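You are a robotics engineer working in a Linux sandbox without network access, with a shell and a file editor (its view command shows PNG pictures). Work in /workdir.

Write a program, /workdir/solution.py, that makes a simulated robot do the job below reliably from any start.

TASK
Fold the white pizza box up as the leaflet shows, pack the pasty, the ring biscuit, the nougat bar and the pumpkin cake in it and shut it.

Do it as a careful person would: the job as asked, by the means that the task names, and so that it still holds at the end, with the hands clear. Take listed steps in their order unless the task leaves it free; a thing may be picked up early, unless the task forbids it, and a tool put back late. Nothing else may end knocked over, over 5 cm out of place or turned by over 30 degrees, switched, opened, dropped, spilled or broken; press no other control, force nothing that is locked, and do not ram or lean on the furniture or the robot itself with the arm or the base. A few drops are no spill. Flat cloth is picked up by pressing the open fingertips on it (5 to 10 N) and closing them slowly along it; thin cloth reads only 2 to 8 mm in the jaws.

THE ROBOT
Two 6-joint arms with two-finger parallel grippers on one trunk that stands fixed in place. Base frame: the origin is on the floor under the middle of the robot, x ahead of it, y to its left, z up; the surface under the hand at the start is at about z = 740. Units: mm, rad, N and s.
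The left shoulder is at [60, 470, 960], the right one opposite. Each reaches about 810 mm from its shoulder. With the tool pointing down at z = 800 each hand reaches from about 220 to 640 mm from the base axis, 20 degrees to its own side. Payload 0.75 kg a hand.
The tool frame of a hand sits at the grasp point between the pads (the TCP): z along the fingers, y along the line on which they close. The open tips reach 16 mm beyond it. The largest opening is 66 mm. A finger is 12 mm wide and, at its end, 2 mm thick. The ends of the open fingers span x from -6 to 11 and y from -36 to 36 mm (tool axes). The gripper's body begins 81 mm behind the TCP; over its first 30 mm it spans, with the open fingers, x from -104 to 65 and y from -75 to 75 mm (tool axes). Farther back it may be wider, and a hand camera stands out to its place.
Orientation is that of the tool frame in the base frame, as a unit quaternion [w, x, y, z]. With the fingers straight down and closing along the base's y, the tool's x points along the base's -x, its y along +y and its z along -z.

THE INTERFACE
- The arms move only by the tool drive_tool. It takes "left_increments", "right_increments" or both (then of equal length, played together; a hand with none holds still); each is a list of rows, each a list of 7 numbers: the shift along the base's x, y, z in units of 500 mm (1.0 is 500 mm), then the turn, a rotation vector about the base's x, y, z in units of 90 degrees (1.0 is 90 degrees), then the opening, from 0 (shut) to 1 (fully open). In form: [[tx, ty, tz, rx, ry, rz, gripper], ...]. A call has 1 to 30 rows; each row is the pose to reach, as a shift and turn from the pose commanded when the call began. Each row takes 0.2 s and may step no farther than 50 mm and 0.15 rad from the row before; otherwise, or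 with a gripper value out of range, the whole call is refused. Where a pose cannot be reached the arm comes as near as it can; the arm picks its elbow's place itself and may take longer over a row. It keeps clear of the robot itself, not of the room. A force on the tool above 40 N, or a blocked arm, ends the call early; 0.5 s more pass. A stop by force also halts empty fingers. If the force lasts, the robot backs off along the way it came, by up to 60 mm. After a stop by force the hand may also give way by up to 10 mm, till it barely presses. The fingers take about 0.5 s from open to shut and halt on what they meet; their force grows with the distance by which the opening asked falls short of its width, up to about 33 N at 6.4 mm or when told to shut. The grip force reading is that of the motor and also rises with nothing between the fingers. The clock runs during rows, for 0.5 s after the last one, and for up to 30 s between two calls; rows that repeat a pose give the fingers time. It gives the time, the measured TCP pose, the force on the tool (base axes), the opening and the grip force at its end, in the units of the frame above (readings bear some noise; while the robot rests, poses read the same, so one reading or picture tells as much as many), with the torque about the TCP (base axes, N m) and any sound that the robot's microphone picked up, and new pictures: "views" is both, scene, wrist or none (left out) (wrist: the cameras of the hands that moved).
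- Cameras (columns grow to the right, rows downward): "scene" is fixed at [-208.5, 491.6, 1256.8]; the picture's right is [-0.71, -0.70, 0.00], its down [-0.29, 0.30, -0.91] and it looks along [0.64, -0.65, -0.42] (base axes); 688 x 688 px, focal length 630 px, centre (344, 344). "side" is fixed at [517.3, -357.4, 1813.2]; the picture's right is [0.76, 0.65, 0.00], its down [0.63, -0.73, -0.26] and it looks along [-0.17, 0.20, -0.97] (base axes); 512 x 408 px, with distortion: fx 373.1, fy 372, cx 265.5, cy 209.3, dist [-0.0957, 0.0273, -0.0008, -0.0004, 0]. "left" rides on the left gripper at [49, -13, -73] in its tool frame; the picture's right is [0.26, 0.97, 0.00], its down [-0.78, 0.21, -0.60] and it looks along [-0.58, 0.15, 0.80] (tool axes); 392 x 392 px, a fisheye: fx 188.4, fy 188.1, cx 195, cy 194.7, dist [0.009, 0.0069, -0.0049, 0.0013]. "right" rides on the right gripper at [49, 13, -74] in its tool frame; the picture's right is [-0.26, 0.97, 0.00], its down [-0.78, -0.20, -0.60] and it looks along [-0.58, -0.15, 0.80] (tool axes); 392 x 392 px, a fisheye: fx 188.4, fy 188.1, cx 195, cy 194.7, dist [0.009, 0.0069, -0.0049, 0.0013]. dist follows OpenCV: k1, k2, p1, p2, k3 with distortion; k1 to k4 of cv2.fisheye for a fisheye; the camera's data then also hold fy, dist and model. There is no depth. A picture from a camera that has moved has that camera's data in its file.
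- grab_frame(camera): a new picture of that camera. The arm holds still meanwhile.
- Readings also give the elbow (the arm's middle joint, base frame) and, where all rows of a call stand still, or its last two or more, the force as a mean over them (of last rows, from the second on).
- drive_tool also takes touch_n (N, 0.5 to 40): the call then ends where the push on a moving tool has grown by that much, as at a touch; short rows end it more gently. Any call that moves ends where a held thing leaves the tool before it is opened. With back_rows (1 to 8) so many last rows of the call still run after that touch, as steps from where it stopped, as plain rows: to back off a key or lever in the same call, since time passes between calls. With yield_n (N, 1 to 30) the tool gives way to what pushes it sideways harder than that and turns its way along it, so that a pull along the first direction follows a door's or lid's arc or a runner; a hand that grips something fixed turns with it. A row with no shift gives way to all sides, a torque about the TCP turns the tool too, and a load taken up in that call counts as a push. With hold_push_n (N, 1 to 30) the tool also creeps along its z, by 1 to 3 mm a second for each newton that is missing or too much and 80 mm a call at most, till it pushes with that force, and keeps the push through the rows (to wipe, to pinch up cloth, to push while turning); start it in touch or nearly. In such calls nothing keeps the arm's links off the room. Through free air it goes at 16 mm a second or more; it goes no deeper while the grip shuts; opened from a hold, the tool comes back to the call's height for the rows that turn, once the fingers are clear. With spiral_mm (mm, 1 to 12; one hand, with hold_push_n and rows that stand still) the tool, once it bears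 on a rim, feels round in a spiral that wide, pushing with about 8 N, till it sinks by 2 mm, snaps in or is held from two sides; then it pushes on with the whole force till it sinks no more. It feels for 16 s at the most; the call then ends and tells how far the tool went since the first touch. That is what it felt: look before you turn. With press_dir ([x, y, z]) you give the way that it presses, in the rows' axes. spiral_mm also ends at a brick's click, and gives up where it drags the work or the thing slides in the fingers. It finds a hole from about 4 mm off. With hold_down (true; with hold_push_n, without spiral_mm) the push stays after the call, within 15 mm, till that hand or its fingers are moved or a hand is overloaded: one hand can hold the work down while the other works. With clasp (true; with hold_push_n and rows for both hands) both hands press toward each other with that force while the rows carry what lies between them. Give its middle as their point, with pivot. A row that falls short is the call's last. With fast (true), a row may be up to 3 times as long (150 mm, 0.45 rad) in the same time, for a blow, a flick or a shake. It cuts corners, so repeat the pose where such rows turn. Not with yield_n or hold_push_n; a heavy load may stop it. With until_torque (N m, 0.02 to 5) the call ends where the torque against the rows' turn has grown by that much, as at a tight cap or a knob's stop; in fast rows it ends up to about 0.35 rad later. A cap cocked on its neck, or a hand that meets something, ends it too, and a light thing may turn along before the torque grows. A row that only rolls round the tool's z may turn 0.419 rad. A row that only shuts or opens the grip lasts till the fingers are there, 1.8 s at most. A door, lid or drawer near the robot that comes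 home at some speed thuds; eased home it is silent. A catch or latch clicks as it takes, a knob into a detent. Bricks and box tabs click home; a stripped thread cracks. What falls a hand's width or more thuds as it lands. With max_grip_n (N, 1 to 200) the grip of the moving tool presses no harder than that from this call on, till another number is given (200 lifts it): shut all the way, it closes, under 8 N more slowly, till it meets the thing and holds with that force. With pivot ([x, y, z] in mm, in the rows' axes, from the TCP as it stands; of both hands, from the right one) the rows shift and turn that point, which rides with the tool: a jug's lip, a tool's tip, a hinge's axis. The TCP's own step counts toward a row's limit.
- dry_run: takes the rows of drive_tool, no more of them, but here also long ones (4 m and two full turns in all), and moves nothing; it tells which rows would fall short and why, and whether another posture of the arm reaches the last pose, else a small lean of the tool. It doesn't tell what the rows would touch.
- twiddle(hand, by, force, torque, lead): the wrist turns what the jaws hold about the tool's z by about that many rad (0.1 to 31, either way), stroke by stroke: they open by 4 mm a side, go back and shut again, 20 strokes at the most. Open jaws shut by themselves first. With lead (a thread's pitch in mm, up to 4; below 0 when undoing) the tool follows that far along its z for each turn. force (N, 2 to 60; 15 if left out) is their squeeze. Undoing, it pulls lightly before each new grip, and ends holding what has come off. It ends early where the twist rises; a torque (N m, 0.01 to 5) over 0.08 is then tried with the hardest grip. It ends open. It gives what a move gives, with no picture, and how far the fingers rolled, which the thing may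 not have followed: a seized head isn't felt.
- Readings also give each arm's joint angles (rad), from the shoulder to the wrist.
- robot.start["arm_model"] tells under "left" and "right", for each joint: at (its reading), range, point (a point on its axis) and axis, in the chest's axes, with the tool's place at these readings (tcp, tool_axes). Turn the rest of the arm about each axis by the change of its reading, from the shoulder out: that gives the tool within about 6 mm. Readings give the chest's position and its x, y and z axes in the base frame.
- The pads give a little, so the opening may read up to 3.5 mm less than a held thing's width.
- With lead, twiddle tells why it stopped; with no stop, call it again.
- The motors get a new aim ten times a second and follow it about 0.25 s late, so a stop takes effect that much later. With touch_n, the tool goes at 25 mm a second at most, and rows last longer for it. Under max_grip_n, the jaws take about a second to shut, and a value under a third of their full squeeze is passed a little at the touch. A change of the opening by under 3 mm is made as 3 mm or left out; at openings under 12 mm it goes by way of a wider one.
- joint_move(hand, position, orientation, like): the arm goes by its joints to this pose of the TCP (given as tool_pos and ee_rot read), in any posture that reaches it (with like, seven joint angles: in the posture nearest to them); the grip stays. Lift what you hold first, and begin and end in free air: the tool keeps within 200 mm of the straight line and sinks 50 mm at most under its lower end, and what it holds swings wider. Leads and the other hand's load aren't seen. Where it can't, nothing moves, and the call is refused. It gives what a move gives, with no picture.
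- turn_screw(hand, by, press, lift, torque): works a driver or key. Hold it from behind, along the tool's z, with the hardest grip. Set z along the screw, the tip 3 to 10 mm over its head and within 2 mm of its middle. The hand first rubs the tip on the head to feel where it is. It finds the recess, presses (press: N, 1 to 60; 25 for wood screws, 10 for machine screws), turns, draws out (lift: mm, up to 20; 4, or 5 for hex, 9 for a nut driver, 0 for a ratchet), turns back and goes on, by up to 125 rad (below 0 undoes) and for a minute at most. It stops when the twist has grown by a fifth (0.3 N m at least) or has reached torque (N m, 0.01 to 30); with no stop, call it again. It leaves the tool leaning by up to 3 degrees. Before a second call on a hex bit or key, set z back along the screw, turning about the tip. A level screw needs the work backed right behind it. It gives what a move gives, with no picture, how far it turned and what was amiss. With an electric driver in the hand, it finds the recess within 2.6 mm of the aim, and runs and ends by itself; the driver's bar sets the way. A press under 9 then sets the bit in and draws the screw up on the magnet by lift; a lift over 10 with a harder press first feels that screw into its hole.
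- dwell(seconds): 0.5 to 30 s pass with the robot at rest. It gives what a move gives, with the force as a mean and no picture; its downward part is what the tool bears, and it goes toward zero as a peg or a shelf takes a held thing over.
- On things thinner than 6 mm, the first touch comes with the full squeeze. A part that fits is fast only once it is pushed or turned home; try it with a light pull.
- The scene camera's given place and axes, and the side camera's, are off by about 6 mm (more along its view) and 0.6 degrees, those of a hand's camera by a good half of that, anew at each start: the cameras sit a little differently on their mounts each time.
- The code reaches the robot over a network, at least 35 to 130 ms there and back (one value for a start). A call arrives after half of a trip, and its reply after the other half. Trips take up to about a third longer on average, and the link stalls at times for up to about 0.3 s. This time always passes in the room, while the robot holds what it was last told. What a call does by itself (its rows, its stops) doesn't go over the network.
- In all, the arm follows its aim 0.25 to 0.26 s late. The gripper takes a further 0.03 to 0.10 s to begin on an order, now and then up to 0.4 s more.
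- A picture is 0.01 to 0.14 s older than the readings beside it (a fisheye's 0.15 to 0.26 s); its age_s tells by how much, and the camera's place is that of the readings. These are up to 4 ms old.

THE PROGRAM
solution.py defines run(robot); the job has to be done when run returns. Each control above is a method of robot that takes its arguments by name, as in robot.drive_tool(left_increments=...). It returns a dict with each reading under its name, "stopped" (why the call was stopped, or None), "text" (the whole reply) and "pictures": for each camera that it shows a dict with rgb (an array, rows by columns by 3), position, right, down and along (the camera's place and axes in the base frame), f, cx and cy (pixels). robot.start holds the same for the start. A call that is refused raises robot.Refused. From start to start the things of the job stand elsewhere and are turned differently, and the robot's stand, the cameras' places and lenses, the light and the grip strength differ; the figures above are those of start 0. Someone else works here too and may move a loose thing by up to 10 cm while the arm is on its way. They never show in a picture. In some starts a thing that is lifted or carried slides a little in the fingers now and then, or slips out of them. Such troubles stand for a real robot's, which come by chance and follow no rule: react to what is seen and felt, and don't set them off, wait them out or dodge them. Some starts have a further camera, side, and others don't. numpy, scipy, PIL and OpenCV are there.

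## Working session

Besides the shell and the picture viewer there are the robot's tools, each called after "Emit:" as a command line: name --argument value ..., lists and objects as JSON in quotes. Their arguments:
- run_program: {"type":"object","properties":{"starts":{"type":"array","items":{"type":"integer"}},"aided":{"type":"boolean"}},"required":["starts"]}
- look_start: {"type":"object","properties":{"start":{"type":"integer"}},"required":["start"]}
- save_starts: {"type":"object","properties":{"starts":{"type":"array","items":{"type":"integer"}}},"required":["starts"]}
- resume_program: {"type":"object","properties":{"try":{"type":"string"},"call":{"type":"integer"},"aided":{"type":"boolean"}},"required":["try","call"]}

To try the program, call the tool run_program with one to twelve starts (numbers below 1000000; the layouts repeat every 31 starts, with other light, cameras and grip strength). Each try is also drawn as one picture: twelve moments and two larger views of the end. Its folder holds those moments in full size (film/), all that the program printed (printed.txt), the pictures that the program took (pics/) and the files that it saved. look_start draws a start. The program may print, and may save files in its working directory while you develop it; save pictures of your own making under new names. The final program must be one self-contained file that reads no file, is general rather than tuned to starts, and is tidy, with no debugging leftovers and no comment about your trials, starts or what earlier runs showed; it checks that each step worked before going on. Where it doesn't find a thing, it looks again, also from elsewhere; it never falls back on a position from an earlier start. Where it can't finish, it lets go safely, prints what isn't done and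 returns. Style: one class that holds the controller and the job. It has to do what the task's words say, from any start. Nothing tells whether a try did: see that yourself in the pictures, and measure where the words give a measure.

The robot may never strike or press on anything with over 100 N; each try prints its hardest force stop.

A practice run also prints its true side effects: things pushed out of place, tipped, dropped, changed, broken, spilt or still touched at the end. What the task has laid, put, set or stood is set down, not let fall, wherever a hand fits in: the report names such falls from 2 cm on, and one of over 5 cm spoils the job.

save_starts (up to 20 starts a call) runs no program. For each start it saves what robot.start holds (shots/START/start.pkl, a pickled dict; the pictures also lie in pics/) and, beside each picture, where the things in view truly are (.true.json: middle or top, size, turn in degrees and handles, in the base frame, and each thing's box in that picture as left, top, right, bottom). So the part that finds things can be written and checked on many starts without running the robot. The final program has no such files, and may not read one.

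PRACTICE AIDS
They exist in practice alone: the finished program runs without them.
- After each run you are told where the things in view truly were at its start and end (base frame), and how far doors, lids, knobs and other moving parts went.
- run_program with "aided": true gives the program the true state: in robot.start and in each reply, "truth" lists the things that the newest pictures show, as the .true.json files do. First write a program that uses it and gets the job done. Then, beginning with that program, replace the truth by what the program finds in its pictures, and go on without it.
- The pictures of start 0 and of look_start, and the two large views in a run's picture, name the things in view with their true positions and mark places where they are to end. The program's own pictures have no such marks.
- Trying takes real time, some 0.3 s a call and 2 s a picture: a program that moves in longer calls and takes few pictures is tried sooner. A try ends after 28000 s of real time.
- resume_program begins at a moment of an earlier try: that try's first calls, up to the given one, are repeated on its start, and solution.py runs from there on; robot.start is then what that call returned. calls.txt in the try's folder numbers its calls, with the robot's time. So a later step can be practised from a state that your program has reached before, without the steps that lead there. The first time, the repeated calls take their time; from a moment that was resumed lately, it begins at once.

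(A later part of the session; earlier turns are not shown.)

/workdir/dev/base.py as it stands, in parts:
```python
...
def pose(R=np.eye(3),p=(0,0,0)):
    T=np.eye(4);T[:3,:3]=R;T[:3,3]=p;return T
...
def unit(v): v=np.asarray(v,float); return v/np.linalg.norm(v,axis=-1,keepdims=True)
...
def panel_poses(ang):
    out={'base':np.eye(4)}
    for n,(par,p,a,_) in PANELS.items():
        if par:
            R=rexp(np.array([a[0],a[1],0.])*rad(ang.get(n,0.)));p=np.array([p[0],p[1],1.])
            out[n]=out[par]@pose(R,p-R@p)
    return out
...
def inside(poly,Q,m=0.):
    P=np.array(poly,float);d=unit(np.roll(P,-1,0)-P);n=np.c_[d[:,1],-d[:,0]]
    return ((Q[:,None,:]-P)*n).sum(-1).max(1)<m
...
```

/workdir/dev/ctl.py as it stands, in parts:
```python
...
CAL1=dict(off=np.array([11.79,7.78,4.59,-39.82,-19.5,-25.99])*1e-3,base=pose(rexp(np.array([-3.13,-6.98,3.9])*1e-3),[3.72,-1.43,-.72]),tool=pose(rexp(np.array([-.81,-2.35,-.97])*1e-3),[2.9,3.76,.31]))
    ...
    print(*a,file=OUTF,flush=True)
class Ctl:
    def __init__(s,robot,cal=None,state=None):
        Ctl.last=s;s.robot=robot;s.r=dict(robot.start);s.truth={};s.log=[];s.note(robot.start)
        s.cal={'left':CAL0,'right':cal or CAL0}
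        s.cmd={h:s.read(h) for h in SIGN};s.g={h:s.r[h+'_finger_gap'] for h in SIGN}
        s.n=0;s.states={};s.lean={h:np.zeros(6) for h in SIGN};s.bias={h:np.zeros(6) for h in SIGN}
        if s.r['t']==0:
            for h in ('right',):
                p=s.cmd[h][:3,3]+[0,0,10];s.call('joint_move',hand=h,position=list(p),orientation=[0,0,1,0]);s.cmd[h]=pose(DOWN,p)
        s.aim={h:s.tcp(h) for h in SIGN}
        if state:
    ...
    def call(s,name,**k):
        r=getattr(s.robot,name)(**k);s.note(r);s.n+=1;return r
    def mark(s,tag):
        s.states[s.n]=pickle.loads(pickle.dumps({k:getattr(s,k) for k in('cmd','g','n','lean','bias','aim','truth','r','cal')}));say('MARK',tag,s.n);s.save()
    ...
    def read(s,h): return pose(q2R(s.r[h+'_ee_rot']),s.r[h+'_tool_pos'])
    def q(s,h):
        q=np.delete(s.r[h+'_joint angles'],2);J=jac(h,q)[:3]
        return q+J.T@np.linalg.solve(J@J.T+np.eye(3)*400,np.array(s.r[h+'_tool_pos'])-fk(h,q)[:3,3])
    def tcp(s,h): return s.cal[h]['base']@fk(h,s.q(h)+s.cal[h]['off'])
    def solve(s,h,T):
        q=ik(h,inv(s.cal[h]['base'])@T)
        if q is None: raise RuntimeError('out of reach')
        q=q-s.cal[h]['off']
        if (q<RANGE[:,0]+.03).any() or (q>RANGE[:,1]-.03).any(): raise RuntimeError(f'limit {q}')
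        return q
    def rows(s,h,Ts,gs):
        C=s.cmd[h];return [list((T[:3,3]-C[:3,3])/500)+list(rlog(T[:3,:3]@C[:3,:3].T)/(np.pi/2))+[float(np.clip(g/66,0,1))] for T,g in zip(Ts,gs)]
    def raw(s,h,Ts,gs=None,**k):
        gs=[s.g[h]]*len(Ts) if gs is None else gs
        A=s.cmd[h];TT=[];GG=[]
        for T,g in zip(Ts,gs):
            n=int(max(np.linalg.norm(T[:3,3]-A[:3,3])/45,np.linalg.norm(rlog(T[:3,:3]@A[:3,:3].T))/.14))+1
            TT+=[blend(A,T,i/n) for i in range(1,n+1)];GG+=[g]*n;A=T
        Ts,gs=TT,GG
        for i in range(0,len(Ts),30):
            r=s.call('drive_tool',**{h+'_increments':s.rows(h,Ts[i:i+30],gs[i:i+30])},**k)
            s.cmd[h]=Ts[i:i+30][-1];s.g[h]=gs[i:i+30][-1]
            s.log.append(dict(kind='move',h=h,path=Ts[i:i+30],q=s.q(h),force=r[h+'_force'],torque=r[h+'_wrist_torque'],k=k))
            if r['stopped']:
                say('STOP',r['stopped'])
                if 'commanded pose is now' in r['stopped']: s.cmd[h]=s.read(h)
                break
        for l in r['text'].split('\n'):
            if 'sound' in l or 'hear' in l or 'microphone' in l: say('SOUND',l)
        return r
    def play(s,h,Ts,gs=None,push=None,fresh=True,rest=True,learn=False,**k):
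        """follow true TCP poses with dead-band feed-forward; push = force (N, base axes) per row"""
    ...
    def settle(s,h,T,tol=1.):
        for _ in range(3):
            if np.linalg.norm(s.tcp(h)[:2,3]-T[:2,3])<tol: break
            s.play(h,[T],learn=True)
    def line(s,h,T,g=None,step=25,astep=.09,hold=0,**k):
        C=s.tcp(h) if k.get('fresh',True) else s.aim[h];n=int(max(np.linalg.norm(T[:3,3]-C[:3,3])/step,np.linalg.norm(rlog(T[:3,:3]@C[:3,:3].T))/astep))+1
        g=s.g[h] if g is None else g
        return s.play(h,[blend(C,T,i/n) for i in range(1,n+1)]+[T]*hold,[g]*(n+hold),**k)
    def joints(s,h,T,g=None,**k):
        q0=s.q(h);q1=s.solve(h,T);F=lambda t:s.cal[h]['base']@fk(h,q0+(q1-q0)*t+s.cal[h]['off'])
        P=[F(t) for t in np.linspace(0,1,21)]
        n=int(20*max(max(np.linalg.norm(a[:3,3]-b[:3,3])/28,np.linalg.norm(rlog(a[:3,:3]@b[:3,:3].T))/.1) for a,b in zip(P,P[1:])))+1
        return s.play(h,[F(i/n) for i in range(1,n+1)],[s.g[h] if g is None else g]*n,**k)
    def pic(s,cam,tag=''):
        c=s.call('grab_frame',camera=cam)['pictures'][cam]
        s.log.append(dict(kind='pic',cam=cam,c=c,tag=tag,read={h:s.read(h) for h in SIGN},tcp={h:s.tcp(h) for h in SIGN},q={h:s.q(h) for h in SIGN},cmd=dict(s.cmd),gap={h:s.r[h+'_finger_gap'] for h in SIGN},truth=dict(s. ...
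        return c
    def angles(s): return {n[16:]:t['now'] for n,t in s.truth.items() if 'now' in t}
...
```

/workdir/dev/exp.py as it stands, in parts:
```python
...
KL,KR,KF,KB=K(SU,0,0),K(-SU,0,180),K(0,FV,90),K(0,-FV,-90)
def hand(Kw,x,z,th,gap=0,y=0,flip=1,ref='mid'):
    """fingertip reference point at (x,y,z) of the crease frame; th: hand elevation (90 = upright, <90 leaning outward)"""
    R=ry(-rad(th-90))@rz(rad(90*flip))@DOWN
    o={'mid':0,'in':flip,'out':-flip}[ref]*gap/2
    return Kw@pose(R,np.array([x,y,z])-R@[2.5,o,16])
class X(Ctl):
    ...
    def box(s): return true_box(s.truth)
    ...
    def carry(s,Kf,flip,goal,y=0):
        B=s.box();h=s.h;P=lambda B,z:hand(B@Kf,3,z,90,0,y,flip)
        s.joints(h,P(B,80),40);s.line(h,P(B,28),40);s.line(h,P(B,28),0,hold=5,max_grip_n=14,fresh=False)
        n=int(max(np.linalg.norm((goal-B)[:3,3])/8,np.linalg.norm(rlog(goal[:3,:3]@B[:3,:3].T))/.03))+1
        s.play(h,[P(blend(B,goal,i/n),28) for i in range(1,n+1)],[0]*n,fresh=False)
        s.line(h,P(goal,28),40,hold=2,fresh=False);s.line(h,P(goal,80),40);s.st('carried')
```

View /workdir/start0/pics/000_side.png

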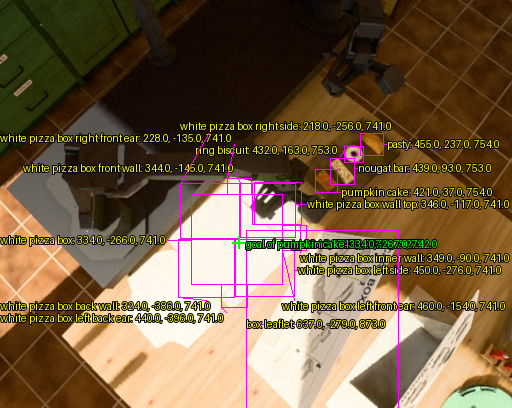

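View /workdir/dev/l1.png

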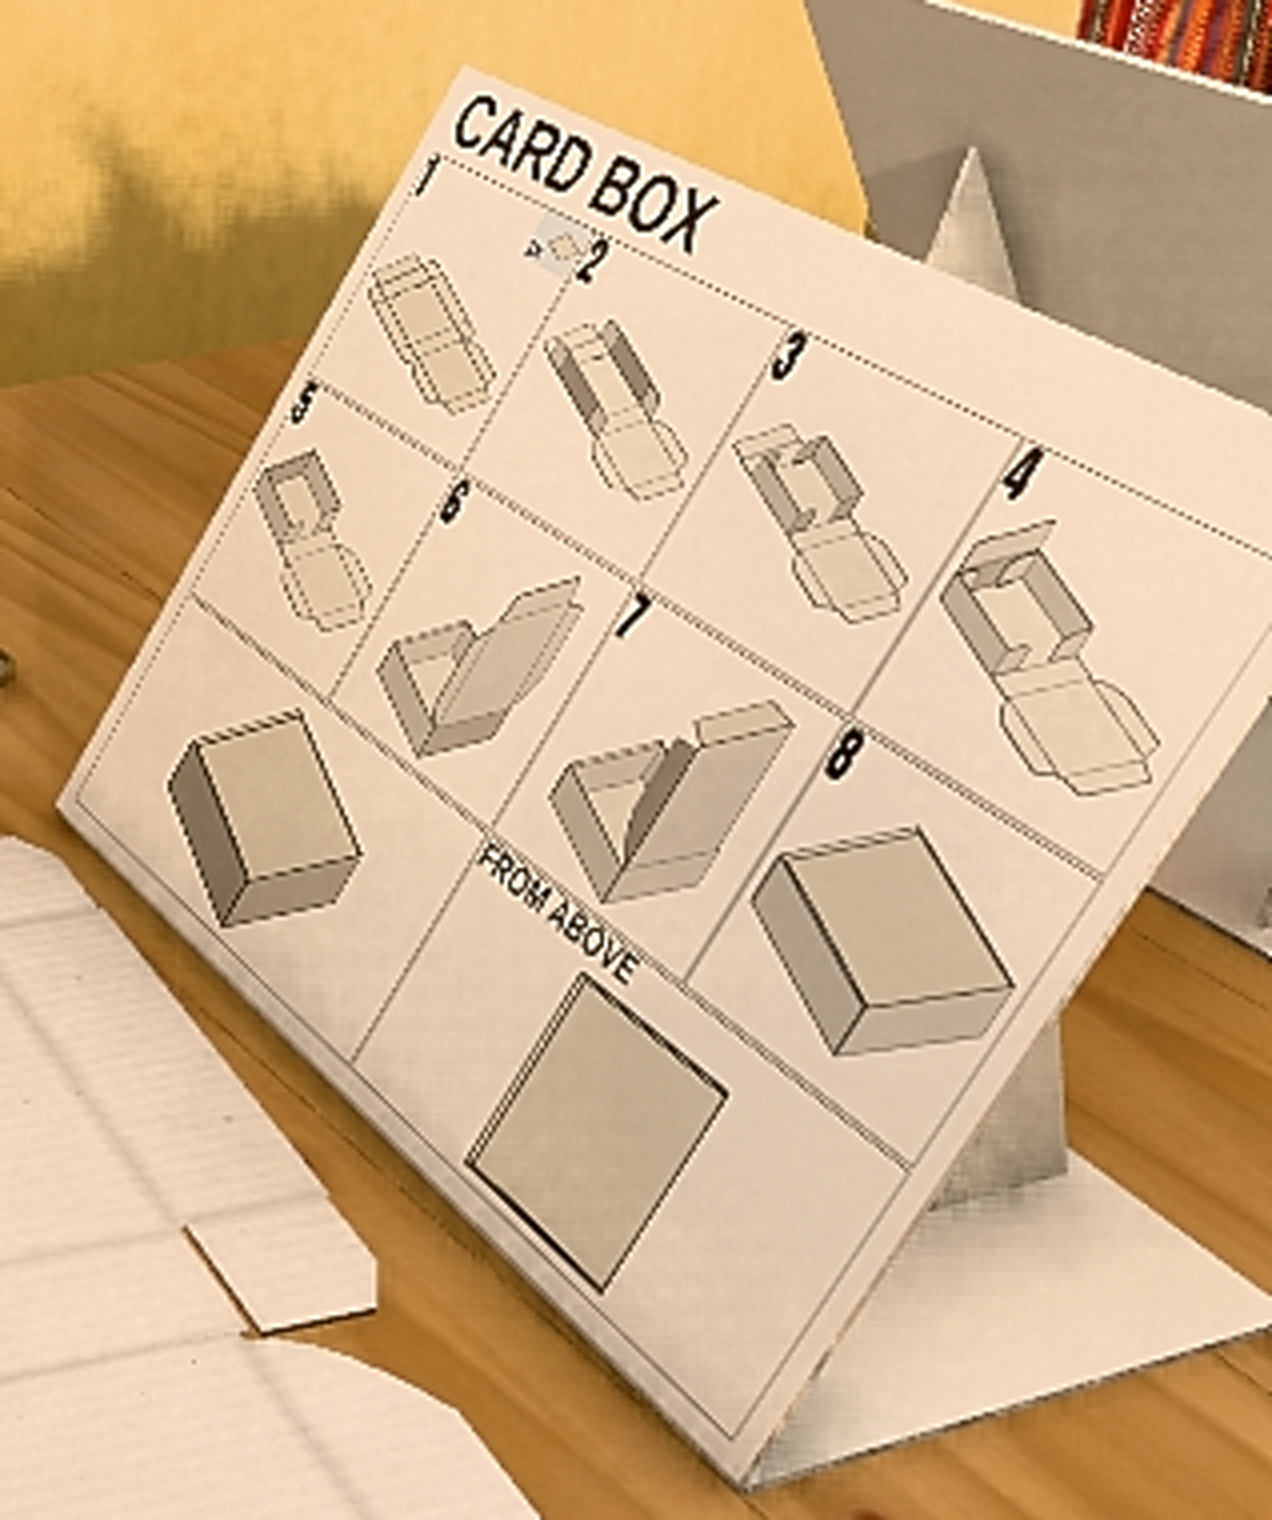

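```bash
cd /workdir; cat > dev/ops.py <<'E'
from exp import *
def two(P,Q,flip=1):
    """hand with the pressed tip at P and the other tip at Q, as upright as that allows"""
    y=-flip*unit(Q-P);z=unit(np.array([0,0,-1.])+y*y[2]);R=np.c_[np.cross(y,z),y,z]
    return pose(R,(P+Q)/2-R@[2.5,0,16])
def rest(peak,n=1): return max(0,.595*(peak-14.5*n))
class Y(X):
    def gap(s): return s.r[s.h+'_finger_gap']
    def at(s,Kf,flip,names,y=0):
        s.Kf,s.Kw,s.flip,s.names,s.y=Kf,s.box()@Kf,flip,names,y
    def say(s,t):
        h=s.h;g=s.gap();T=inv(s.box()@s.Kf)@s.tcp(h);A=s.angles();b=s.box()
        say(t,'in',app(T,[2.5,s.flip*g/2,16]).round(1),'out',app(T,[2.5,-s.flip*g/2,16]).round(1),'gap',g,s.r[h+'_grip_force'],'F',s.r[h+'_force'],[A.get(n) for n in s.names],'box',b[:2,3],round(deg(np.arctan2(b[1,0],b[0,0])),1))
    def P(s,r,g,z=2): return hand(s.Kw,-s.a,z,90+r,g,s.y,s.flip,'in')
    def down(s,a,r,g=66,N=20,high=75):
        s.a=a;s.N=N;s.rg=(r,g)
        s.joints(s.h,s.P(r,g,high),g);s.line(s.h,s.P(r,g,9),g,learn=True);s.settle(s.h,s.P(r,g,8))
        s.play(s.h,[s.P(r,g,z) for z in(5,2,.5,.5,2,2)],push=np.outer([0,0,0,0,.6,1],[0,0,-N]))
    def up(s,high=75):
        r,g=s.rg;s.line(s.h,s.P(r,g,8),g,step=3,rest=False);s.line(s.h,s.P(r,g,high),g)
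    def go(s,seq,F=14,N=None,dr=5,dg=4):
        lr,lg=s.rg;Ts=[];G=[]
        for r,g in seq:
            n=max(int(np.ceil(abs(lg-g)/dg-.3)),int(np.ceil(abs(r-lr)/dr)),1)
            for r_,g_ in zip(np.linspace(lr,r,n+1)[1:],np.linspace(lg,g,n+1)[1:]): Ts.append(s.P(r_,g_));G.append(g_)
            lr,lg=r,g
        s.rg=(lr,lg)
        return s.play(s.h,Ts,G,fresh=False,push=[0,0,-(N or s.N)],max_grip_n=F)
    def raise_(s,L,n=1,r0=-1.8,clear=3.5,goal=30,tops=(20,32,35,35,35,35),N=20):
        h=s.h;s.down(65.3-L-clear,r0,N=N);s.say('down');F=[0,0,-N];a=None;th=0
        for top in tops:
            ge=62 if a is None else a+L*np.cos(rad(th))+L*np.sin(rad(th))*np.tan(rad(r0-6))
            s.play(h,[s.P(r0,ge)]*6,[0]*6,fresh=False,push=F,max_grip_n=12 if th<8 else 9);s.say(f'close e{ge:.1f}')
            g0=s.gap()
            if a is None: a=g0+.7-L
            al=np.arctan2(L*np.sin(rad(th)),a+L*np.cos(rad(th)))-rad(r0 if th else 0)
            D=lambda r:a*np.cos(al+rad(r))+np.sqrt(L**2-(a*np.sin(al+rad(r)))**2)
            G=lambda r:g0+(D(r)-D(r0))*np.cos(al)
            first=[r0+.5,r0+1,r0+2,r0+3.5] if th<3 else []
            parts=[(first+list(np.linspace(r0,top,int(top/2.5)+2)[2 if first else 1:]),12)] if top<=22 else [(np.linspace(r0,15,6)[1:],10),(np.linspace(15,top,8)[1:],7)]
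            for rs,sq in parts:
                r=s.play(h,[s.P(r,G(r)) for r in rs],[0]*len(rs),fresh=False,push=F,max_grip_n=sq);s.say(f'roll{rs[-1]} G{G(rs[-1]):.1f}')
                if r['stopped'] or s.gap()<G(rs[-1])-12: raise RuntimeError('slip')
            psi=al+rad(top);peak=deg(psi+np.arcsin(a/L*np.sin(psi)));th=max(th,rest(peak,n))
            s.rg=(top,s.gap());r0=-1
            s.go([(top-12,min(66,s.gap()+9)),(r0,66)],F=15);s.say(f'back pk{peak:.0f} th{th:.0f}')
            if s.restang()>=goal: break
    def restang(s): A=s.angles();return sum(A[n] for n in s.names)
    def fold(s,seq=((-1,40),(5,26),(25,15),(48,9))):
        s.go(seq,dg=3.2);s.say('over');s.go([(20,35),(0,62)]);s.say('rel');s.up();s.say('left')
    def flatten(s,L,seq=((35,55),(47,45),(50,35),(52,25),(52,18),(50,12)),N=22,hold=0):
        s.Kw=s.box()@s.Kf;s.down(66-L*np.cos(rad(s.restang()))-3,2,N=N);s.say(f'landed {s.a:.1f}')
        for p in seq: s.go([p],F=25);s.say(f'flat{p}')
        if hold: s.pic('scene');s.call('dwell',seconds=hold);s.say('held')
        s.go([(45,45),(2,64)]);s.say('rel');s.up();s.say('left')
E
cat > solution.py <<'E'
import sys; sys.path.insert(0,'/workdir/dev')
from ops import *
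@main
def run(robot):
    c=Y(robot,CAL1)
    c.at(KL,1,['left side']);c.raise_(50.8);c.mark('raised');c.fold();c.mark('folded')
    c.flatten(50.8,hold=15);c.mark('flat')
E
```

```text
(no output)
```

Emit:
run_program --starts '[1]' --aided true

```text
start 1: the program ran to its end; ended at 88 s after 37 calls; force stops 0; side effects: none; picture: runs/021_start1/film.png
truly, at the start (base frame, mm): white pizza box middle [369.0, -197.0, 741.0], turned 172.0 degrees; pasty middle [497.0, 80.0, 754.0], turned -160.0 degrees; white pizza box inside top [369.0, -199.0, 742.0], turned 172.0 degrees; ring biscuit middle [487.0, 157.0, 753.0], turned -164.0 degrees; nougat bar middle [452.0, 218.0, 753.0], turned -167.0 degrees; pumpkin cake middle [446.0, 276.0, 754.0], turned -162.0 degrees; white pizza box front wall middle [385.0, -77.0, 741.0], turned to -0.0 degrees (shut 90.0, open 0.0); white pizza box wall top middle [389.0, -49.0, 741.0], turned to -0.0 degrees (shut 90.0, open 0.0); white pizza box right front ear middle [270.0, -61.0, 741.0], turned to -0.0 degrees (shut 90.0, open 0.0); white pizza box inner wall middle [393.0, -22.0, 741.0], turned to 0.0 degrees (shut 90.0, open 0.0); baking sheet middle [470.0, 175.0, 744.0], turned -164.0 degrees; white pizza box right side middle [253.0, -181.0, 741.0], turned to 0.0 degrees (shut 90.0, open 0.0); white pizza box left front ear middle [501.0, -92.0, 741.0], turned to -0.0 degrees (shut 90.0, open 0.0); white pizza box left side middle [484.0, -213.0, 741.0], turned to 0.0 degrees (shut 90.0, open 0.0); white pizza box back wall middle [352.0, -317.0, 741.0], turned to -0.0 degrees (shut 90.0, open 0.0); white pizza box right back ear middle [237.0, -301.0, 741.0], turned to 0.0 degrees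 (shut 90.0, open 0.0)
truly, at the end (base frame, mm): white pizza box middle [359.0, -202.0, 741.0], turned 172.0 degrees; pasty middle [497.0, 80.0, 754.0], turned -160.0 degrees; white pizza box inside top [359.0, -203.0, 743.0], turned 172.0 degrees; ring biscuit middle [487.0, 157.0, 753.0], turned -164.0 degrees; nougat bar middle [452.0, 218.0, 753.0], turned -167.0 degrees; pumpkin cake middle [446.0, 276.0, 754.0], turned -162.0 degrees; white pizza box left side middle [446.0, -213.0, 766.0], turned to 97.6 degrees (shut 90.0, open 0.0); white pizza box left front ear middle [482.0, -104.0, 769.0], turned to -46.0 degrees (shut 90.0, open 0.0); white pizza box left back ear middle [451.0, -327.0, 769.0], turned to -46.1 degrees (shut 90.0, open 0.0); white pizza box front wall middle [375.0, -82.0, 741.0], turned to 0.1 degrees (shut 90.0, open 0.0); white pizza box back wall middle [343.0, -322.0, 741.0], turned to 0.0 degrees (shut 90.0, open 0.0); box leaflet middle [626.0, -268.0, 873.0], turned -93.0 degrees; white pizza box wall top middle [379.0, -54.0, 741.0], turned to -0.0 degrees (shut 90.0, open 0.0); white pizza box inner wall middle [382.0, -27.0, 741.0], turned to -0.0 degrees (shut 90.0, open 0.0); white pizza box right side middle [243.0, -187.0, 741.0], turned to 0.0 degrees (shut 90.0, open 0.0); white pizza box right front ear middle [260.0, -66.0, 741.0], turned to 0.1 degrees (shut 90.0, open 0.0)
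truly, parts that move: white pizza box front wall turns from 90 (shut) to 0 (open) degrees: -0 at the start, -0 to 0.1 on the way, 0.1 at the end; white pizza box wall top turns from 90 (shut) to 0 (open) degrees: -0 at the start, -0 to -0 on the way, -0 at the end; white pizza box right front ear turns from 90 (shut) to 0 (open) degrees: -0 at the start, -0 to 0.1 on the way, 0.1 at the end; white pizza box inner wall turns from 90 (shut) to 0 (open) degrees: 0 at the start, 0 to 0 on the way, -0 at the end; white pizza box right side turns from 90 (shut) to 0 (open) degrees: 0 at the start, 0 to 0 on the way, 0 at the end; white pizza box left front ear turns from 90 (shut) to 0 (open) degrees: -0 at the start, -80.4 to -0 on the way, -46 at the end; white pizza box left side turns from 90 (shut) to 0 (open) degrees: 0 at the start, 0 to 163.3 on the way, 97.6 at the end; white pizza box back wall turns from 90 (shut) to 0 (open) degrees: -0 at the start, -0 to 0.3 on the way, 0 at the end
```

```bash
cd /workdir; cat > dev/o.sh <<'E'
#!/bin/bash
d=$(ls -d /workdir/runs/* | tail -1); echo $d; cat $d/out.txt | sed 's/  */ /g; s/\[ /[/g'
E
chmod +x dev/o.sh; dev/o.sh
```

```text
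/workdir/runs/021_start1
down in [-11. -1. 2.] out [54.3 -0.7 -0.2] gap 65.3 0.0 F [4.3, 3.1, 12.7] [0.0] box [368. -197.] -7.9
close e62.0 in [-11.6 -0.2 2.1] out [49.8 0.1 0.1] gap 61.4 10.0 F [9.6, 4.2, 15.2] [0.2] box [369. -198.] -7.9
roll20.0 G60.6 in [-12.3 -0. 2.7] out [44. 0.4 22.9] gap 59.8 10.5 F [3.8, 4.1, 16.5] [27.1] box [369. -198.] -7.9
back pk24 th6 in [-10.9 -0.6 2.1] out [54.6 -0.4 0.5] gap 65.6 0.2 F [-1.2, -0.2, 20.0] [7.0] box [367. -198.] -7.6
close e61.2 in [-11.2 -0.1 2. ] out [49.9 0.2 0.7] gap 61.1 10.2 F [5.4, 2.7, 13.5] [7.6] box [367. -198.] -7.9
roll15.0 G60.3 in [-11.5 -0. 2.6] out [46. 0.4 18. ] gap 59.5 8.1 F [3.3, 0.7, 17.4] [28.0] box [367. -198.] -7.9
roll32.0 G58.3 in [-10.8 0.3 3. ] out [36.2 0.8 32.3] gap 55.4 4.9 F [4.6, 2.6, 16.7] [48.0] box [367. -198.] -7.9
back pk46 th19 in [-9.2 -0.6 1.8] out [55.4 -0.3 0.7] gap 64.6 0.1 F [-3.0, -0.8, 21.5] [20.5] box [366. -198.] -7.7
close e57.5 in [-9.1 -0.3 2.2] out [45.9 -0.3 1.1] gap 55.0 7.5 F [2.7, -0.5, 16.3] [20.7] box [366. -198.] -7.9
roll15.0 G53.6 in [-9.5 -0.3 2.5] out [41.5 -0.2 16.1] gap 52.8 8.1 F [0.9, 1.4, 18.5] [40.8] box [366. -198.] -7.9
roll35.0 G50.7 in [-8.7 -0.3 3.3] out [29.9 0.1 30.1] gap 47.0 4.4 F [5.3, 1.8, 13.0] [63.7] box [366. -198.] -7.9
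back pk61 th28 in [-6. -1.4 2. ] out [59.3 -1.3 1.2] gap 65.3 0.0 F [-0.6, -2.4, 22.0] [29.2] box [364. -198.] -7.7
close e53.3 in [-6.4 -1.1 2. ] out [41.9 -1.1 0.9] gap 48.3 7.7 F [3.8, 1.5, 18.3] [29.2] box [364. -198.] -7.9
roll15.0 G46.5 in [-7.1 -0.7 2.7] out [37.5 -0.6 14.5] gap 46.1 7.3 F [5.3, 3.4, 16.9] [48.7] box [364. -198.] -7.9
roll35.0 G43.4 in [-7. -0.8 3.1] out [27.1 -0.5 27. ] gap 41.6 4.5 F [5.2, 1.5, 17.7] [71.7] box [364. -198.] -7.9
back pk70 th33 in [-5.2 -0.9 1.8] out [60.4 -0.6 0.8] gap 65.6 0.0 F [-2.0, -3.1, 22.1] [34.3] box [362. -199.] -7.7
MARK raised 19
over in [-6.5 0.1 2.4] out [-1.6 0.2 7.9] gap 7.4 0.1 F [-0.7, 1.7, 22.2] [128.2] box [362. -199.] -7.9
rel in [-4.8 -0.2 1.9] out [57.3 0. 1.4] gap 62.1 0.0 F [-3.0, -1.6, 20.9] [66.7] box [360. -199.] -7.7
left in [-2.2 4.1 75.1] out [60.2 4.4 75.4] gap 62.4 0.0 F [1.4, 1.2, -0.6] [66.7] box [360. -199.] -7.7
MARK folded 23
landed 42.9 in [-42.9 0.3 2.4] out [22.7 0. 4.7] gap 65.6 0.1 F [5.3, 3.3, 15.2] [66.7] box [360. -199.] -7.7
flat(35, 55) in [-44.6 1.2 2.9] out [0.3 0.9 34.3] gap 54.7 0.2 F [3.0, 1.8, 22.8] [100.3] box [359. -200.] -7.6
flat(47, 45) in [-45. 0.9 2.6] out [-15.6 1.3 33.8] gap 42.9 0.1 F [1.2, 4.2, 23.8] [119.3] box [359. -200.] -7.7
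flat(50, 35) in [-45. 1.2 2.4] out [-24.1 1.6 27.4] gap 32.6 0.1 F [2.4, 1.8, 23.1] [133.1] box [360. -202.] -7.6
STOP stopped in row 3 (right hand): the held thing left the tool; the commanded pose is now the measured one
flat(52, 25) in [-44.8 1. 2.5] out [-29.5 1.3 22.2] gap 25.0 3.9 F [-2.1, -1.6, 3.7] [143.2] box [360. -202.] -7.6
flat(52, 18) in [-45.5 0.8 2.3] out [-33.3 1.1 17.9] gap 19.8 15.4 F [-0.9, 3.4, 18.4] [150.7] box [361. -202.] -7.6
STOP stopped in row 2 (right hand): the held thing left the tool; the commanded pose is now the measured one
flat(50, 12) in [-45.3 1. 2.1] out [-37.4 1.3 11.4] gap 12.2 24.5 F [-1.7, -0.8, 2.0] [163.3] box [361. -202.] -8.0
held in [-45. 1.1 2.6] out [-37.1 1.3 11.9] gap 12.2 24.4 F [-0.3, -0.7, 2.3] [163.3] box [361. -202.] -8.0
rel in [-42.7 1.6 2.3] out [20.6 1.1 4.7] gap 63.4 0.0 F [-1.2, -3.0, 20.3] [97.6] box [359. -202.] -7.4
left in [-37.7 6.8 81.8] out [26.2 6. 84.7] gap 64.0 0.0 F [-0.7, -0.1, -2.1] [97.6] box [359. -202.] -7.6
MARK flat 37
```

```bash
cd /workdir; ls runs/021_start1/pics runs/021_start1/film
```

```text
runs/021_start1/film:
00_0s.png
01_6s.png
02_19s.png
03_25s.png
04_31s.png
05_37s.png
06_51s.png
07_58s.png
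08_63s.png
09_66s.png
10_86s.png
11_88s.png

runs/021_start1/pics:
000_left.json
000_left.png
000_right.json
000_right.png
000_scene.json
000_scene.png
000_side.json
000_side.png
043_scene.json
043_scene.png
```

View /workdir/runs/021_start1/film.png

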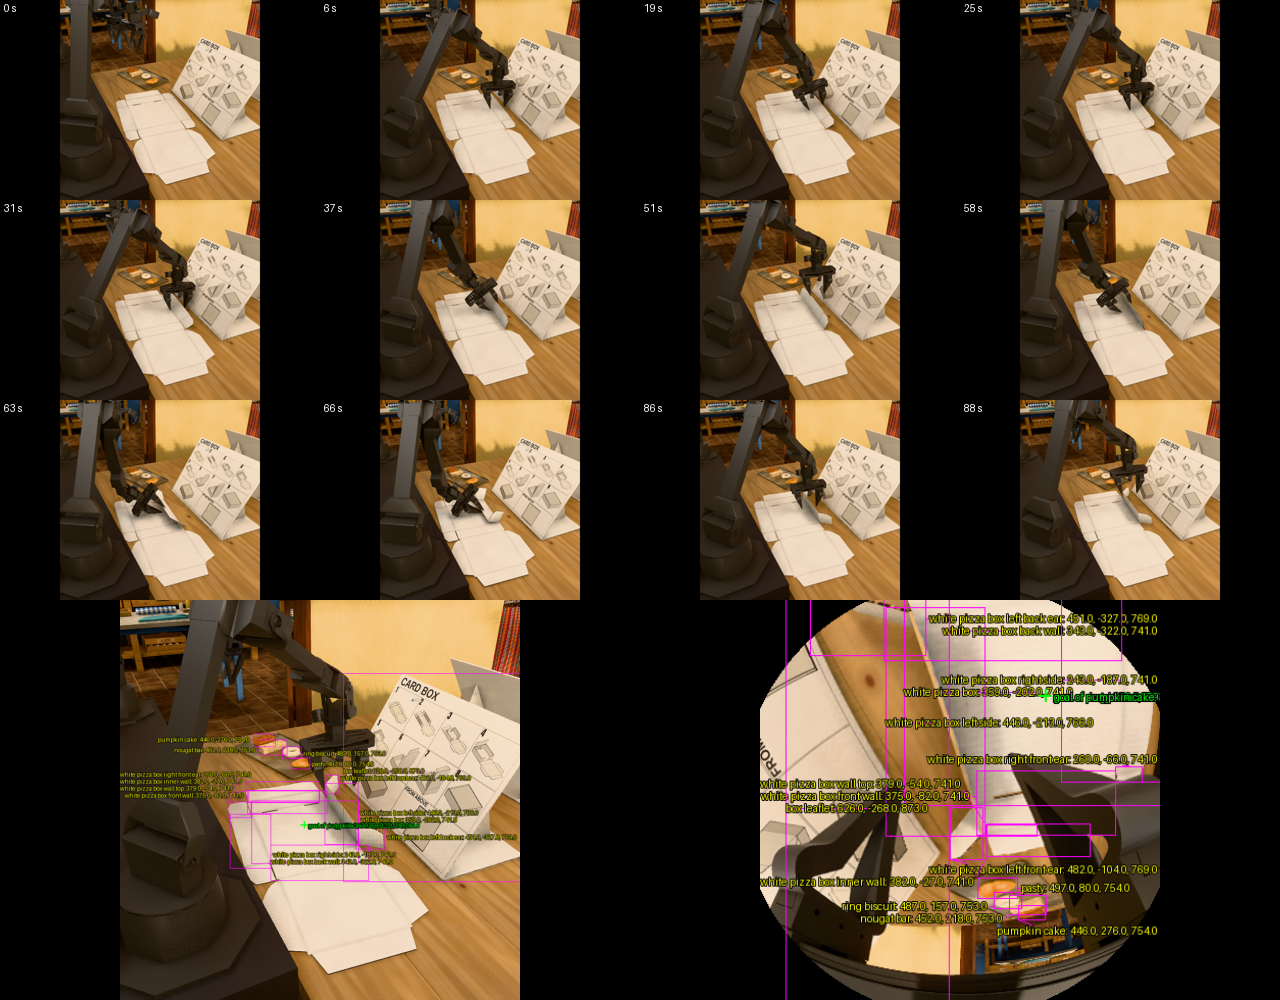

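```bash
cd /workdir; python3 - <<'E'
import re
s=open('dev/ctl.py').read()
old=s[s.index("        for i in range(0,len(Ts),30):"):s.index("        for l in r['text']")]
new='''        i=0;tries=0
        while i<len(Ts):
            j=min(i+30,len(Ts))
            r=s.call('drive_tool',**{h+'_increments':s.rows(h,Ts[i:j],gs[i:j])},**k)
            s.cmd[h]=Ts[j-1];s.g[h]=gs[j-1]
            s.log.append(dict(kind='move',h=h,path=Ts[i:j],q=s.q(h),force=r[h+'_force'],torque=r[h+'_wrist_torque'],k=k))
            if r['stopped']:
                say('STOP',r['stopped'][:70])
                if 'commanded pose is now' in r['stopped']: s.cmd[h]=s.read(h)
                if s.goon and 'left the tool' in r['stopped'] and tries<4:
                    tries+=1;i+=int(r['stopped'].split('row ')[1].split()[0])-1
                    return s.raw(h,Ts[i:],gs[i:],**k)
                break
            i=j
'''
s=s.replace(old,new).replace("class Ctl:\n","class Ctl:\n    goon=False\n")
open('dev/ctl.py','w').write(s)
s=open('dev/ops.py').read()
s=s.replace("        return s.play(s.h,Ts,G,fresh=False,push=[0,0,-(N or s.N)],max_grip_n=F)","        s.goon=True;r=s.play(s.h,Ts,G,fresh=False,push=[0,0,-(N or s.N)],max_grip_n=F);s.goon=False;return r")
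s=s.replace("[A.get(n) for n in s.names]","[A.get(n) for n in s.names+s.extra]").replace("class Y(X):\n","class Y(X):\n    extra=[]\n")
open('dev/ops.py','w').write(s)
E
cat > solution.py <<'E'
import sys; sys.path.insert(0,'/workdir/dev')
from ops import *
@main
def run(robot):
    c=Y(robot,CAL1,('021_start1',23));c.extra=['left front ear','left back ear']
    c.at(KL,1,['left side']);c.down(43,2,N=20)
    for hold in (0,10,30,30):
        c.go([(35,55),(47,45),(50,30)],F=25);c.say('peak');t=c.r['t']
        if hold: c.call('dwell',seconds=hold);c.say('held')
        c.go([(45,45),(2,64)]);c.say('rel')
    c.call('dwell',seconds=20);c.say('wait')
    for g in (27,24,21): c.go([(47,45),(51,g)],F=25);c.say('peak');c.go([(45,45),(2,64)]);c.say('rel')
E
```

```text
(no output)
```

Emit:
resume_program --try "021_start1" --call 23 --aided true

```text
start 1: the program ran to its end; ended at 205 s after 27 calls; force stops 0; side effects: bake box is still touched; picture: runs/022_start1/film.png
truly, at the start (base frame, mm): white pizza box middle [369.0, -197.0, 741.0], turned 172.0 degrees; pasty middle [497.0, 80.0, 754.0], turned -160.0 degrees; white pizza box inside top [369.0, -199.0, 742.0], turned 172.0 degrees; ring biscuit middle [487.0, 157.0, 753.0], turned -164.0 degrees; nougat bar middle [452.0, 218.0, 753.0], turned -167.0 degrees; pumpkin cake middle [446.0, 276.0, 754.0], turned -162.0 degrees; white pizza box front wall middle [385.0, -77.0, 741.0], turned to -0.0 degrees (shut 90.0, open 0.0); white pizza box wall top middle [389.0, -49.0, 741.0], turned to -0.0 degrees (shut 90.0, open 0.0); white pizza box right front ear middle [270.0, -61.0, 741.0], turned to -0.0 degrees (shut 90.0, open 0.0); white pizza box inner wall middle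 [393.0, -22.0, 741.0], turned to 0.0 degrees (shut 90.0, open 0.0); baking sheet middle [470.0, 175.0, 744.0], turned -164.0 degrees; white pizza box right side middle [253.0, -181.0, 741.0], turned to 0.0 degrees (shut 90.0, open 0.0); white pizza box left front ear middle [501.0, -92.0, 741.0], turned to -0.0 degrees (shut 90.0, open 0.0); white pizza box left side middle [484.0, -213.0, 741.0], turned to 0.0 degrees (shut 90.0, open 0.0); white pizza box back wall middle [352.0, -317.0, 741.0], turned to -0.0 degrees (shut 90.0, open 0.0); white pizza box right back ear middle [237.0, -301.0, 741.0], turned to 0.0 degrees (shut 90.0, open 0.0)
truly, at the end (base frame, mm): white pizza box middle [354.0, -207.0, 741.0], turned 173.0 degrees; pasty middle [497.0, 80.0, 754.0], turned -160.0 degrees; white pizza box inside top [354.0, -209.0, 742.0], turned 173.0 degrees; ring biscuit middle [487.0, 157.0, 753.0], turned -164.0 degrees; nougat bar middle [452.0, 218.0, 753.0], turned -167.0 degrees; pumpkin cake middle [446.0, 276.0, 754.0], turned -162.0 degrees; white pizza box left side middle [447.0, -220.0, 767.0], turned to 84.2 degrees (shut 90.0, open 0.0); white pizza box left front ear middle [469.0, -100.0, 766.0], turned to -12.5 degrees (shut 90.0, open 0.0); white pizza box left back ear middle [438.0, -339.0, 766.0], turned to -12.5 degrees (shut 90.0, open 0.0); white pizza box front wall middle [370.0, -87.0, 741.0], turned to 0.1 degrees (shut 90.0, open 0.0); white pizza box back wall middle [339.0, -327.0, 741.0], turned to 0.0 degrees (shut 90.0, open 0.0); white pizza box wall top middle [373.0, -60.0, 741.0], turned to -0.0 degrees (shut 90.0, open 0.0); white pizza box inner wall middle [377.0, -32.0, 741.0], turned to -0.0 degrees (shut 90.0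, open 0.0); box leaflet middle [626.0, -268.0, 873.0], turned -93.0 degrees; white pizza box right side middle [238.0, -193.0, 741.0], turned to 0.0 degrees (shut 90.0, open 0.0); white pizza box right front ear middle [254.0, -72.0, 741.0], turned to 0.0 degrees (shut 90.0, open 0.0)
truly, parts that move: white pizza box front wall turns from 90 (shut) to 0 (open) degrees: -0 at the start, -0 to 0.1 on the way, 0.1 at the end; white pizza box wall top turns from 90 (shut) to 0 (open) degrees: -0 at the start, -0 to -0 on the way, -0 at the end; white pizza box right front ear turns from 90 (shut) to 0 (open) degrees: -0 at the start, -0 to -0 on the way, 0 at the end; white pizza box inner wall turns from 90 (shut) to 0 (open) degrees: 0 at the start, 0 to 0 on the way, -0 at the end; white pizza box right side turns from 90 (shut) to 0 (open) degrees: 0 at the start, 0 to 0 on the way, 0 at the end; white pizza box left front ear turns from 90 (shut) to 0 (open) degrees: -0 at the start, -22.7 to -0 on the way, -12.5 at the end; white pizza box left side turns from 90 (shut) to 0 (open) degrees: 0 at the start, 0 to 144.9 on the way, 84.2 at the end; white pizza box back wall turns from 90 (shut) to 0 (open) degrees: -0 at the start, -0.3 to 0.1 on the way, 0 at the end
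```

```bash
cd /workdir; dev/o.sh
```

```text
/workdir/runs/022_start1
peak in [-43.8 0.1 2.3] out [-25.4 0.5 24.1] gap 28.5 0.0 F [-0.9, 2.3, 23.1] [137.1, -4.0, -4.0] box [359. -202.] -7.6
rel in [-41. 1. 2.3] out [22. 1.2 5.1] gap 63.0 0.0 F [1.0, -2.3, 19.7] [73.4, -0.9, -1.0] box [358. -202.] -7.6
peak in [-41.8 -0.4 2.3] out [-23.7 -0.1 24. ] gap 28.2 0.0 F [5.6, 1.5, 18.3] [135.5, -1.3, -1.4] box [359. -202.] -7.7
held in [-41.1 -0.3 2.3] out [-23.3 0.1 23.7] gap 27.8 0.0 F [4.1, 1.2, 21.3] [135.8, -1.3, -1.4] box [358. -202.] -7.9
rel in [-39.3 0.6 2.2] out [23.6 1.1 4.7] gap 63.0 0.1 F [0.9, -2.9, 21.1] [79.6, -1.3, -1.3] box [357. -203.] -7.7
peak in [-41.2 0.9 2.4] out [-23.4 1. 23.8] gap 27.8 0.0 F [4.1, 3.0, 20.0] [135.5, -1.3, -1.3] box [358. -204.] -7.4
held in [-41.6 0.5 2.5] out [-24. 0.8 23.7] gap 27.5 0.0 F [2.2, 1.0, 22.7] [135.9, -1.3, -1.3] box [358. -204.] -7.6
rel in [-39.4 1.4 2.4] out [24.3 1.6 4.8] gap 63.7 0.0 F [0.3, -2.7, 21.0] [79.9, -1.3, -1.3] box [357. -204.] -7.7
peak in [-41.1 1.7 2.4] out [-23.2 1.9 23.7] gap 27.8 0.1 F [2.4, -1.3, 21.1] [135.4, -1.4, -1.4] box [358. -205.] -7.6
held in [-40.5 1.4 2.4] out [-23. 1.7 23.5] gap 27.5 0.0 F [2.8, -0.4, 22.9] [135.8, -1.4, -1.4] box [357. -205.] -7.6
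rel in [-39.5 2. 2.2] out [23.9 2.5 4.5] gap 63.4 0.1 F [0.4, -3.5, 21.2] [79.9, -1.3, -1.4] box [357. -205.] -7.7
wait in [-38.7 2.3 2.2] out [25. 2.4 3.9] gap 63.7 0.0 F [0.7, -2.7, 25.4] [79.9, -1.3, -1.3] box [356. -205.] -7.6
peak in [-40.9 2. 2.3] out [-24.9 2.2 21.9] gap 25.3 0.0 F [2.1, 1.7, 18.2] [139.0, -7.6, -7.5] box [357. -205.] -7.7
rel in [-38.5 2.6 2.3] out [24.4 3.4 4.8] gap 63.0 0.1 F [0.4, -2.1, 22.1] [80.9, -1.1, -1.2] box [356. -205.] -7.7
peak in [-39.2 2.9 2.1] out [-25. 3.1 19.8] gap 22.7 0.0 F [3.3, 1.4, 20.1] [141.9, -14.7, -14.7] box [356. -206.] -7.7
rel in [-37.2 3.1 2.2] out [26.2 3.5 5. ] gap 63.4 0.0 F [0.9, -2.1, 20.3] [81.9, -0.8, -0.8] box [355. -206.] -7.4
STOP stopped in row 15 (right hand): the held thing left the tool; the comm
STOP stopped in row 1 (right hand): the held thing left the tool; the comma
STOP stopped in row 1 (right hand): the held thing left the tool; the comma
peak in [-40.1 4.1 2.3] out [-27.1 4.2 18.6] gap 20.8 1.0 F [5.3, 2.8, 12.5] [144.9, -22.1, -22.0] box [356. -208.] -7.4
rel in [-37.9 4.3 2.3] out [25.5 4. 4.8] gap 63.4 0.2 F [0.3, -3.6, 15.5] [84.2, -12.5, -12.5] box [354. -207.] -7.4
```

```bash
cd /workdir
cat > dev/t4.py <<'E'
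from ops import *
def infinger(T,g,sgn,X,m=1.):
    L=app(inv(T),X);s=16-L[:,2];y=L[:,1]*sgn-g/2;sc=np.minimum(s,57)
    return (s>-m)&(s<97)&(abs(L[:,0]-2.5)<4.5+.43*sc+m)&(y>.105*sc-m)&(y<1.5+.43*sc+m)
U,V=np.meshgrid(np.arange(94,140.7,1.5),np.arange(92.8,153.3,1.5));E=np.c_[U.ravel(),V.ravel()];E=E[inside(PANELS['left front ear'][3],E,.1)];E=np.c_[E,np.ones(len(E))]
U,V=np.meshgrid(np.arange(92,142.2,2),np.arange(92.8,0,-2));S=np.c_[U.ravel(),V.ravel(),np.ones(U.size)]
def sim(P,way,side=81,r=3.5):
    P=np.array([SU-P[1],92.8+P[0],2.]);b=0;out=[]
    for (y0,g0),(y1,g1) in zip(way,way[1:]):
        for t in np.linspace(0,1,5)[1:]:
            y=rad(y0+(y1-y0)*t);g=g0+(g1-g0)*t
            Q=P+g*np.array([np.cos(y)*np.cos(rad(r)),-np.sin(y)*np.cos(rad(r)),np.sin(rad(r))]);T=two(P,Q,1);rho=0
            while 1:
                PP=panel_poses({'left side':side,'left front ear':b});k=infinger(T,g,-1,app(PP['left front ear'],E))
                if not k.any() or b>180: break
                rho=(E[k,1]-92.8).mean();b+=1
            print(f'yaw {deg(y):.0f} gap {g:.0f} ear {b} rho {rho:.0f}','WALL' if infinger(T,g,-1,app(PP['left side'],S)).any() else '','P' if infinger(T,g,1,app(PP['left front ear'],E)).any() else '')
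sim((38,57),[(-14,66),(-14,66),(-20,45),(-10,22),(40,14),(80,22),(84,52)])
E
cd dev; python3 t4.py
```

```text
yaw -14 gap 66 ear 1 rho 60  
yaw -14 gap 66 ear 1 rho 0  
yaw -14 gap 66 ear 1 rho 0  
yaw -14 gap 66 ear 1 rho 0  
yaw -16 gap 61 ear 6 rho 59  
yaw -17 gap 56 ear 11 rho 57  
yaw -18 gap 50 ear 16 rho 48  
yaw -20 gap 45 ear 24 rho 35  
yaw -18 gap 39 ear 37 rho 32  
yaw -15 gap 34 ear 49 rho 33  
yaw -12 gap 28 ear 60 rho 36  
yaw -10 gap 22 ear 68 rho 40  
yaw 2 gap 20 ear 78 rho 45  
yaw 15 gap 18 ear 88 rho 35  
yaw 28 gap 16 ear 94 rho 45  
yaw 40 gap 14 ear 94 rho 0  
yaw 50 gap 16 ear 94 rho 0  
yaw 60 gap 18 ear 94 rho 0  
yaw 70 gap 20 ear 94 rho 0  
yaw 80 gap 22 ear 94 rho 0  
yaw 81 gap 30 ear 104 rho 36  
yaw 82 gap 37 ear 117 rho 34  
yaw 83 gap 44 ear 127 rho 39  
yaw 84 gap 52 ear 133 rho 45  
```

```bash
cd /workdir/dev; sed -i '$d' t4.py; sed -i 's/np.linspace(0,1,5)\[1:\]/np.linspace(0,1,3)[1:]/' t4.py; cat >> t4.py <<'E'
sim((40,54),[(-5,66),(-5,66),(-20,48),(-12,24),(30,14),(70,22),(74,45),(72,66)])
E
python3 t4.py
cat >> ops.py <<'E'
    def ear(s,su,sv,way=((-5,66),(-20,48),(-12,24),(30,14),(70,22),(74,45),(72,64)),P=(40,54),N=16,r=3.5,hold=5,talk=True):
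        """su: +1 left side; sv: +1 front"""
        h=s.h;B=s.box();side='left' if su>0 else 'right';s.names=[side+(' front ear' if sv>0 else ' back ear'),side+' side'];s.Kf=np.eye(4)
        p=np.array([su*(SU-P[1]),sv*(92.8+P[0]),2.])
        def T(y,g,dz=0):
            y=rad(y);return B@two(p+[0,0,dz],p+[0,0,dz]+g*np.array([su*np.cos(y)*np.cos(rad(r)),-sv*np.sin(y)*np.cos(rad(r)),np.sin(rad(r))]),s.flip)
        best=None
        for s.flip in(1,-1):
            try: q=np.array([s.solve(h,T(*w)) for w in way]);c=np.abs(q[:,5]).max()+(np.ptp(q[:,5])>3)*9
            except RuntimeError: continue
            if best is None or c<best[0]: best=(c,s.flip)
        s.flip=best[1];w=way[0]
        s.joints(h,T(*w,75),66);s.line(h,T(*w,7),learn=True);s.settle(h,T(*w,6))
        s.play(h,[T(*w,z) for z in(3,0,-1.5,-1.5,0,0)],push=np.outer([0,0,0,0,.6,1],[0,0,-N]));s.say('ear down')
        s.goon=True
        for a,b in zip(way,way[1:]):
            n=int(max(abs(a[0]-b[0])/6,abs(a[1]-b[1])/4))+1;W=np.linspace(a,b,n+1)
            s.play(h,[T(*w) for w in W[1:]]+[T(*b)],list(W[:,1]),fresh=False,push=[0,0,-N],max_grip_n=20)
            if talk: s.say(f'ear{b}')
        if hold: s.call('dwell',seconds=hold)
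        y,g=way[-1];W=np.linspace((y,g),(y-12,12),12)
        s.play(h,[T(*w) for w in W[1:]]+[T(*W[-1])],list(W[:,1]),fresh=False,push=[0,0,-N]);s.goon=False;s.say('ear rel')
        s.line(h,T(*W[-1],6),step=3,rest=False);s.line(h,T(*W[-1],75));s.say('ear left')
    def side(s,Kf,flip,name):
        s.at(Kf,flip,[name]);s.raise_(50.8);s.fold()
        s.Kw=s.box()@Kf;s.down(43,2,N=20);s.go([(35,55),(47,45),(50,28)],F=25);s.call('dwell',seconds=8);s.say('peak');s.go([(45,45),(2,64)]);s.up();s.say('side')
E
python3 - <<'E'
s=open('/workdir/dev/ops.py').read()
s=s.replace("        s.rg=(lr,lg)\n","        G=[s.rg[1]]+G;Ts.append(Ts[-1]);s.rg=(lr,lg)\n")
open('/workdir/dev/ops.py','w').write(s)
E
cd ..; cat > solution.py <<'E'
import sys; sys.path.insert(0,'/workdir/dev')
from ops import *
@main
def run(robot):
    c=Y(robot,CAL1,('021_start1',23))
    c.at(KL,1,['left side']);c.down(43,2,N=20);c.go([(35,55),(47,45),(50,28)],F=25);c.call('dwell',seconds=8);c.say('peak');c.go([(45,45),(2,64)]);c.up();c.say('side')
    c.carry(KL,1,pose(rz(rad(-3)),[405,-215,740]));c.mark('moved')
    c.side(KR,-1,'right side');c.mark('sides')
    c.ear(1,1);c.mark('ear1');c.pic('side')
E
```

```text
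yaw -5 gap 66 ear 0 rho 0  
yaw -5 gap 66 ear 0 rho 0  
yaw -12 gap 57 ear 6 rho 58  
yaw -20 gap 48 ear 15 rho 56  
yaw -16 gap 36 ear 38 rho 32  
yaw -12 gap 24 ear 59 rho 37  
yaw 9 gap 19 ear 78 rho 41  
yaw 30 gap 14 ear 91 rho 45  
yaw 50 gap 18 ear 94 rho 55  
yaw 70 gap 22 ear 94 rho 0  
yaw 72 gap 34 ear 104 rho 46  
yaw 74 gap 45 ear 127 rho 26  
yaw 73 gap 56 ear 146 rho 28  
yaw 72 gap 66 ear 159 rho 34  
```

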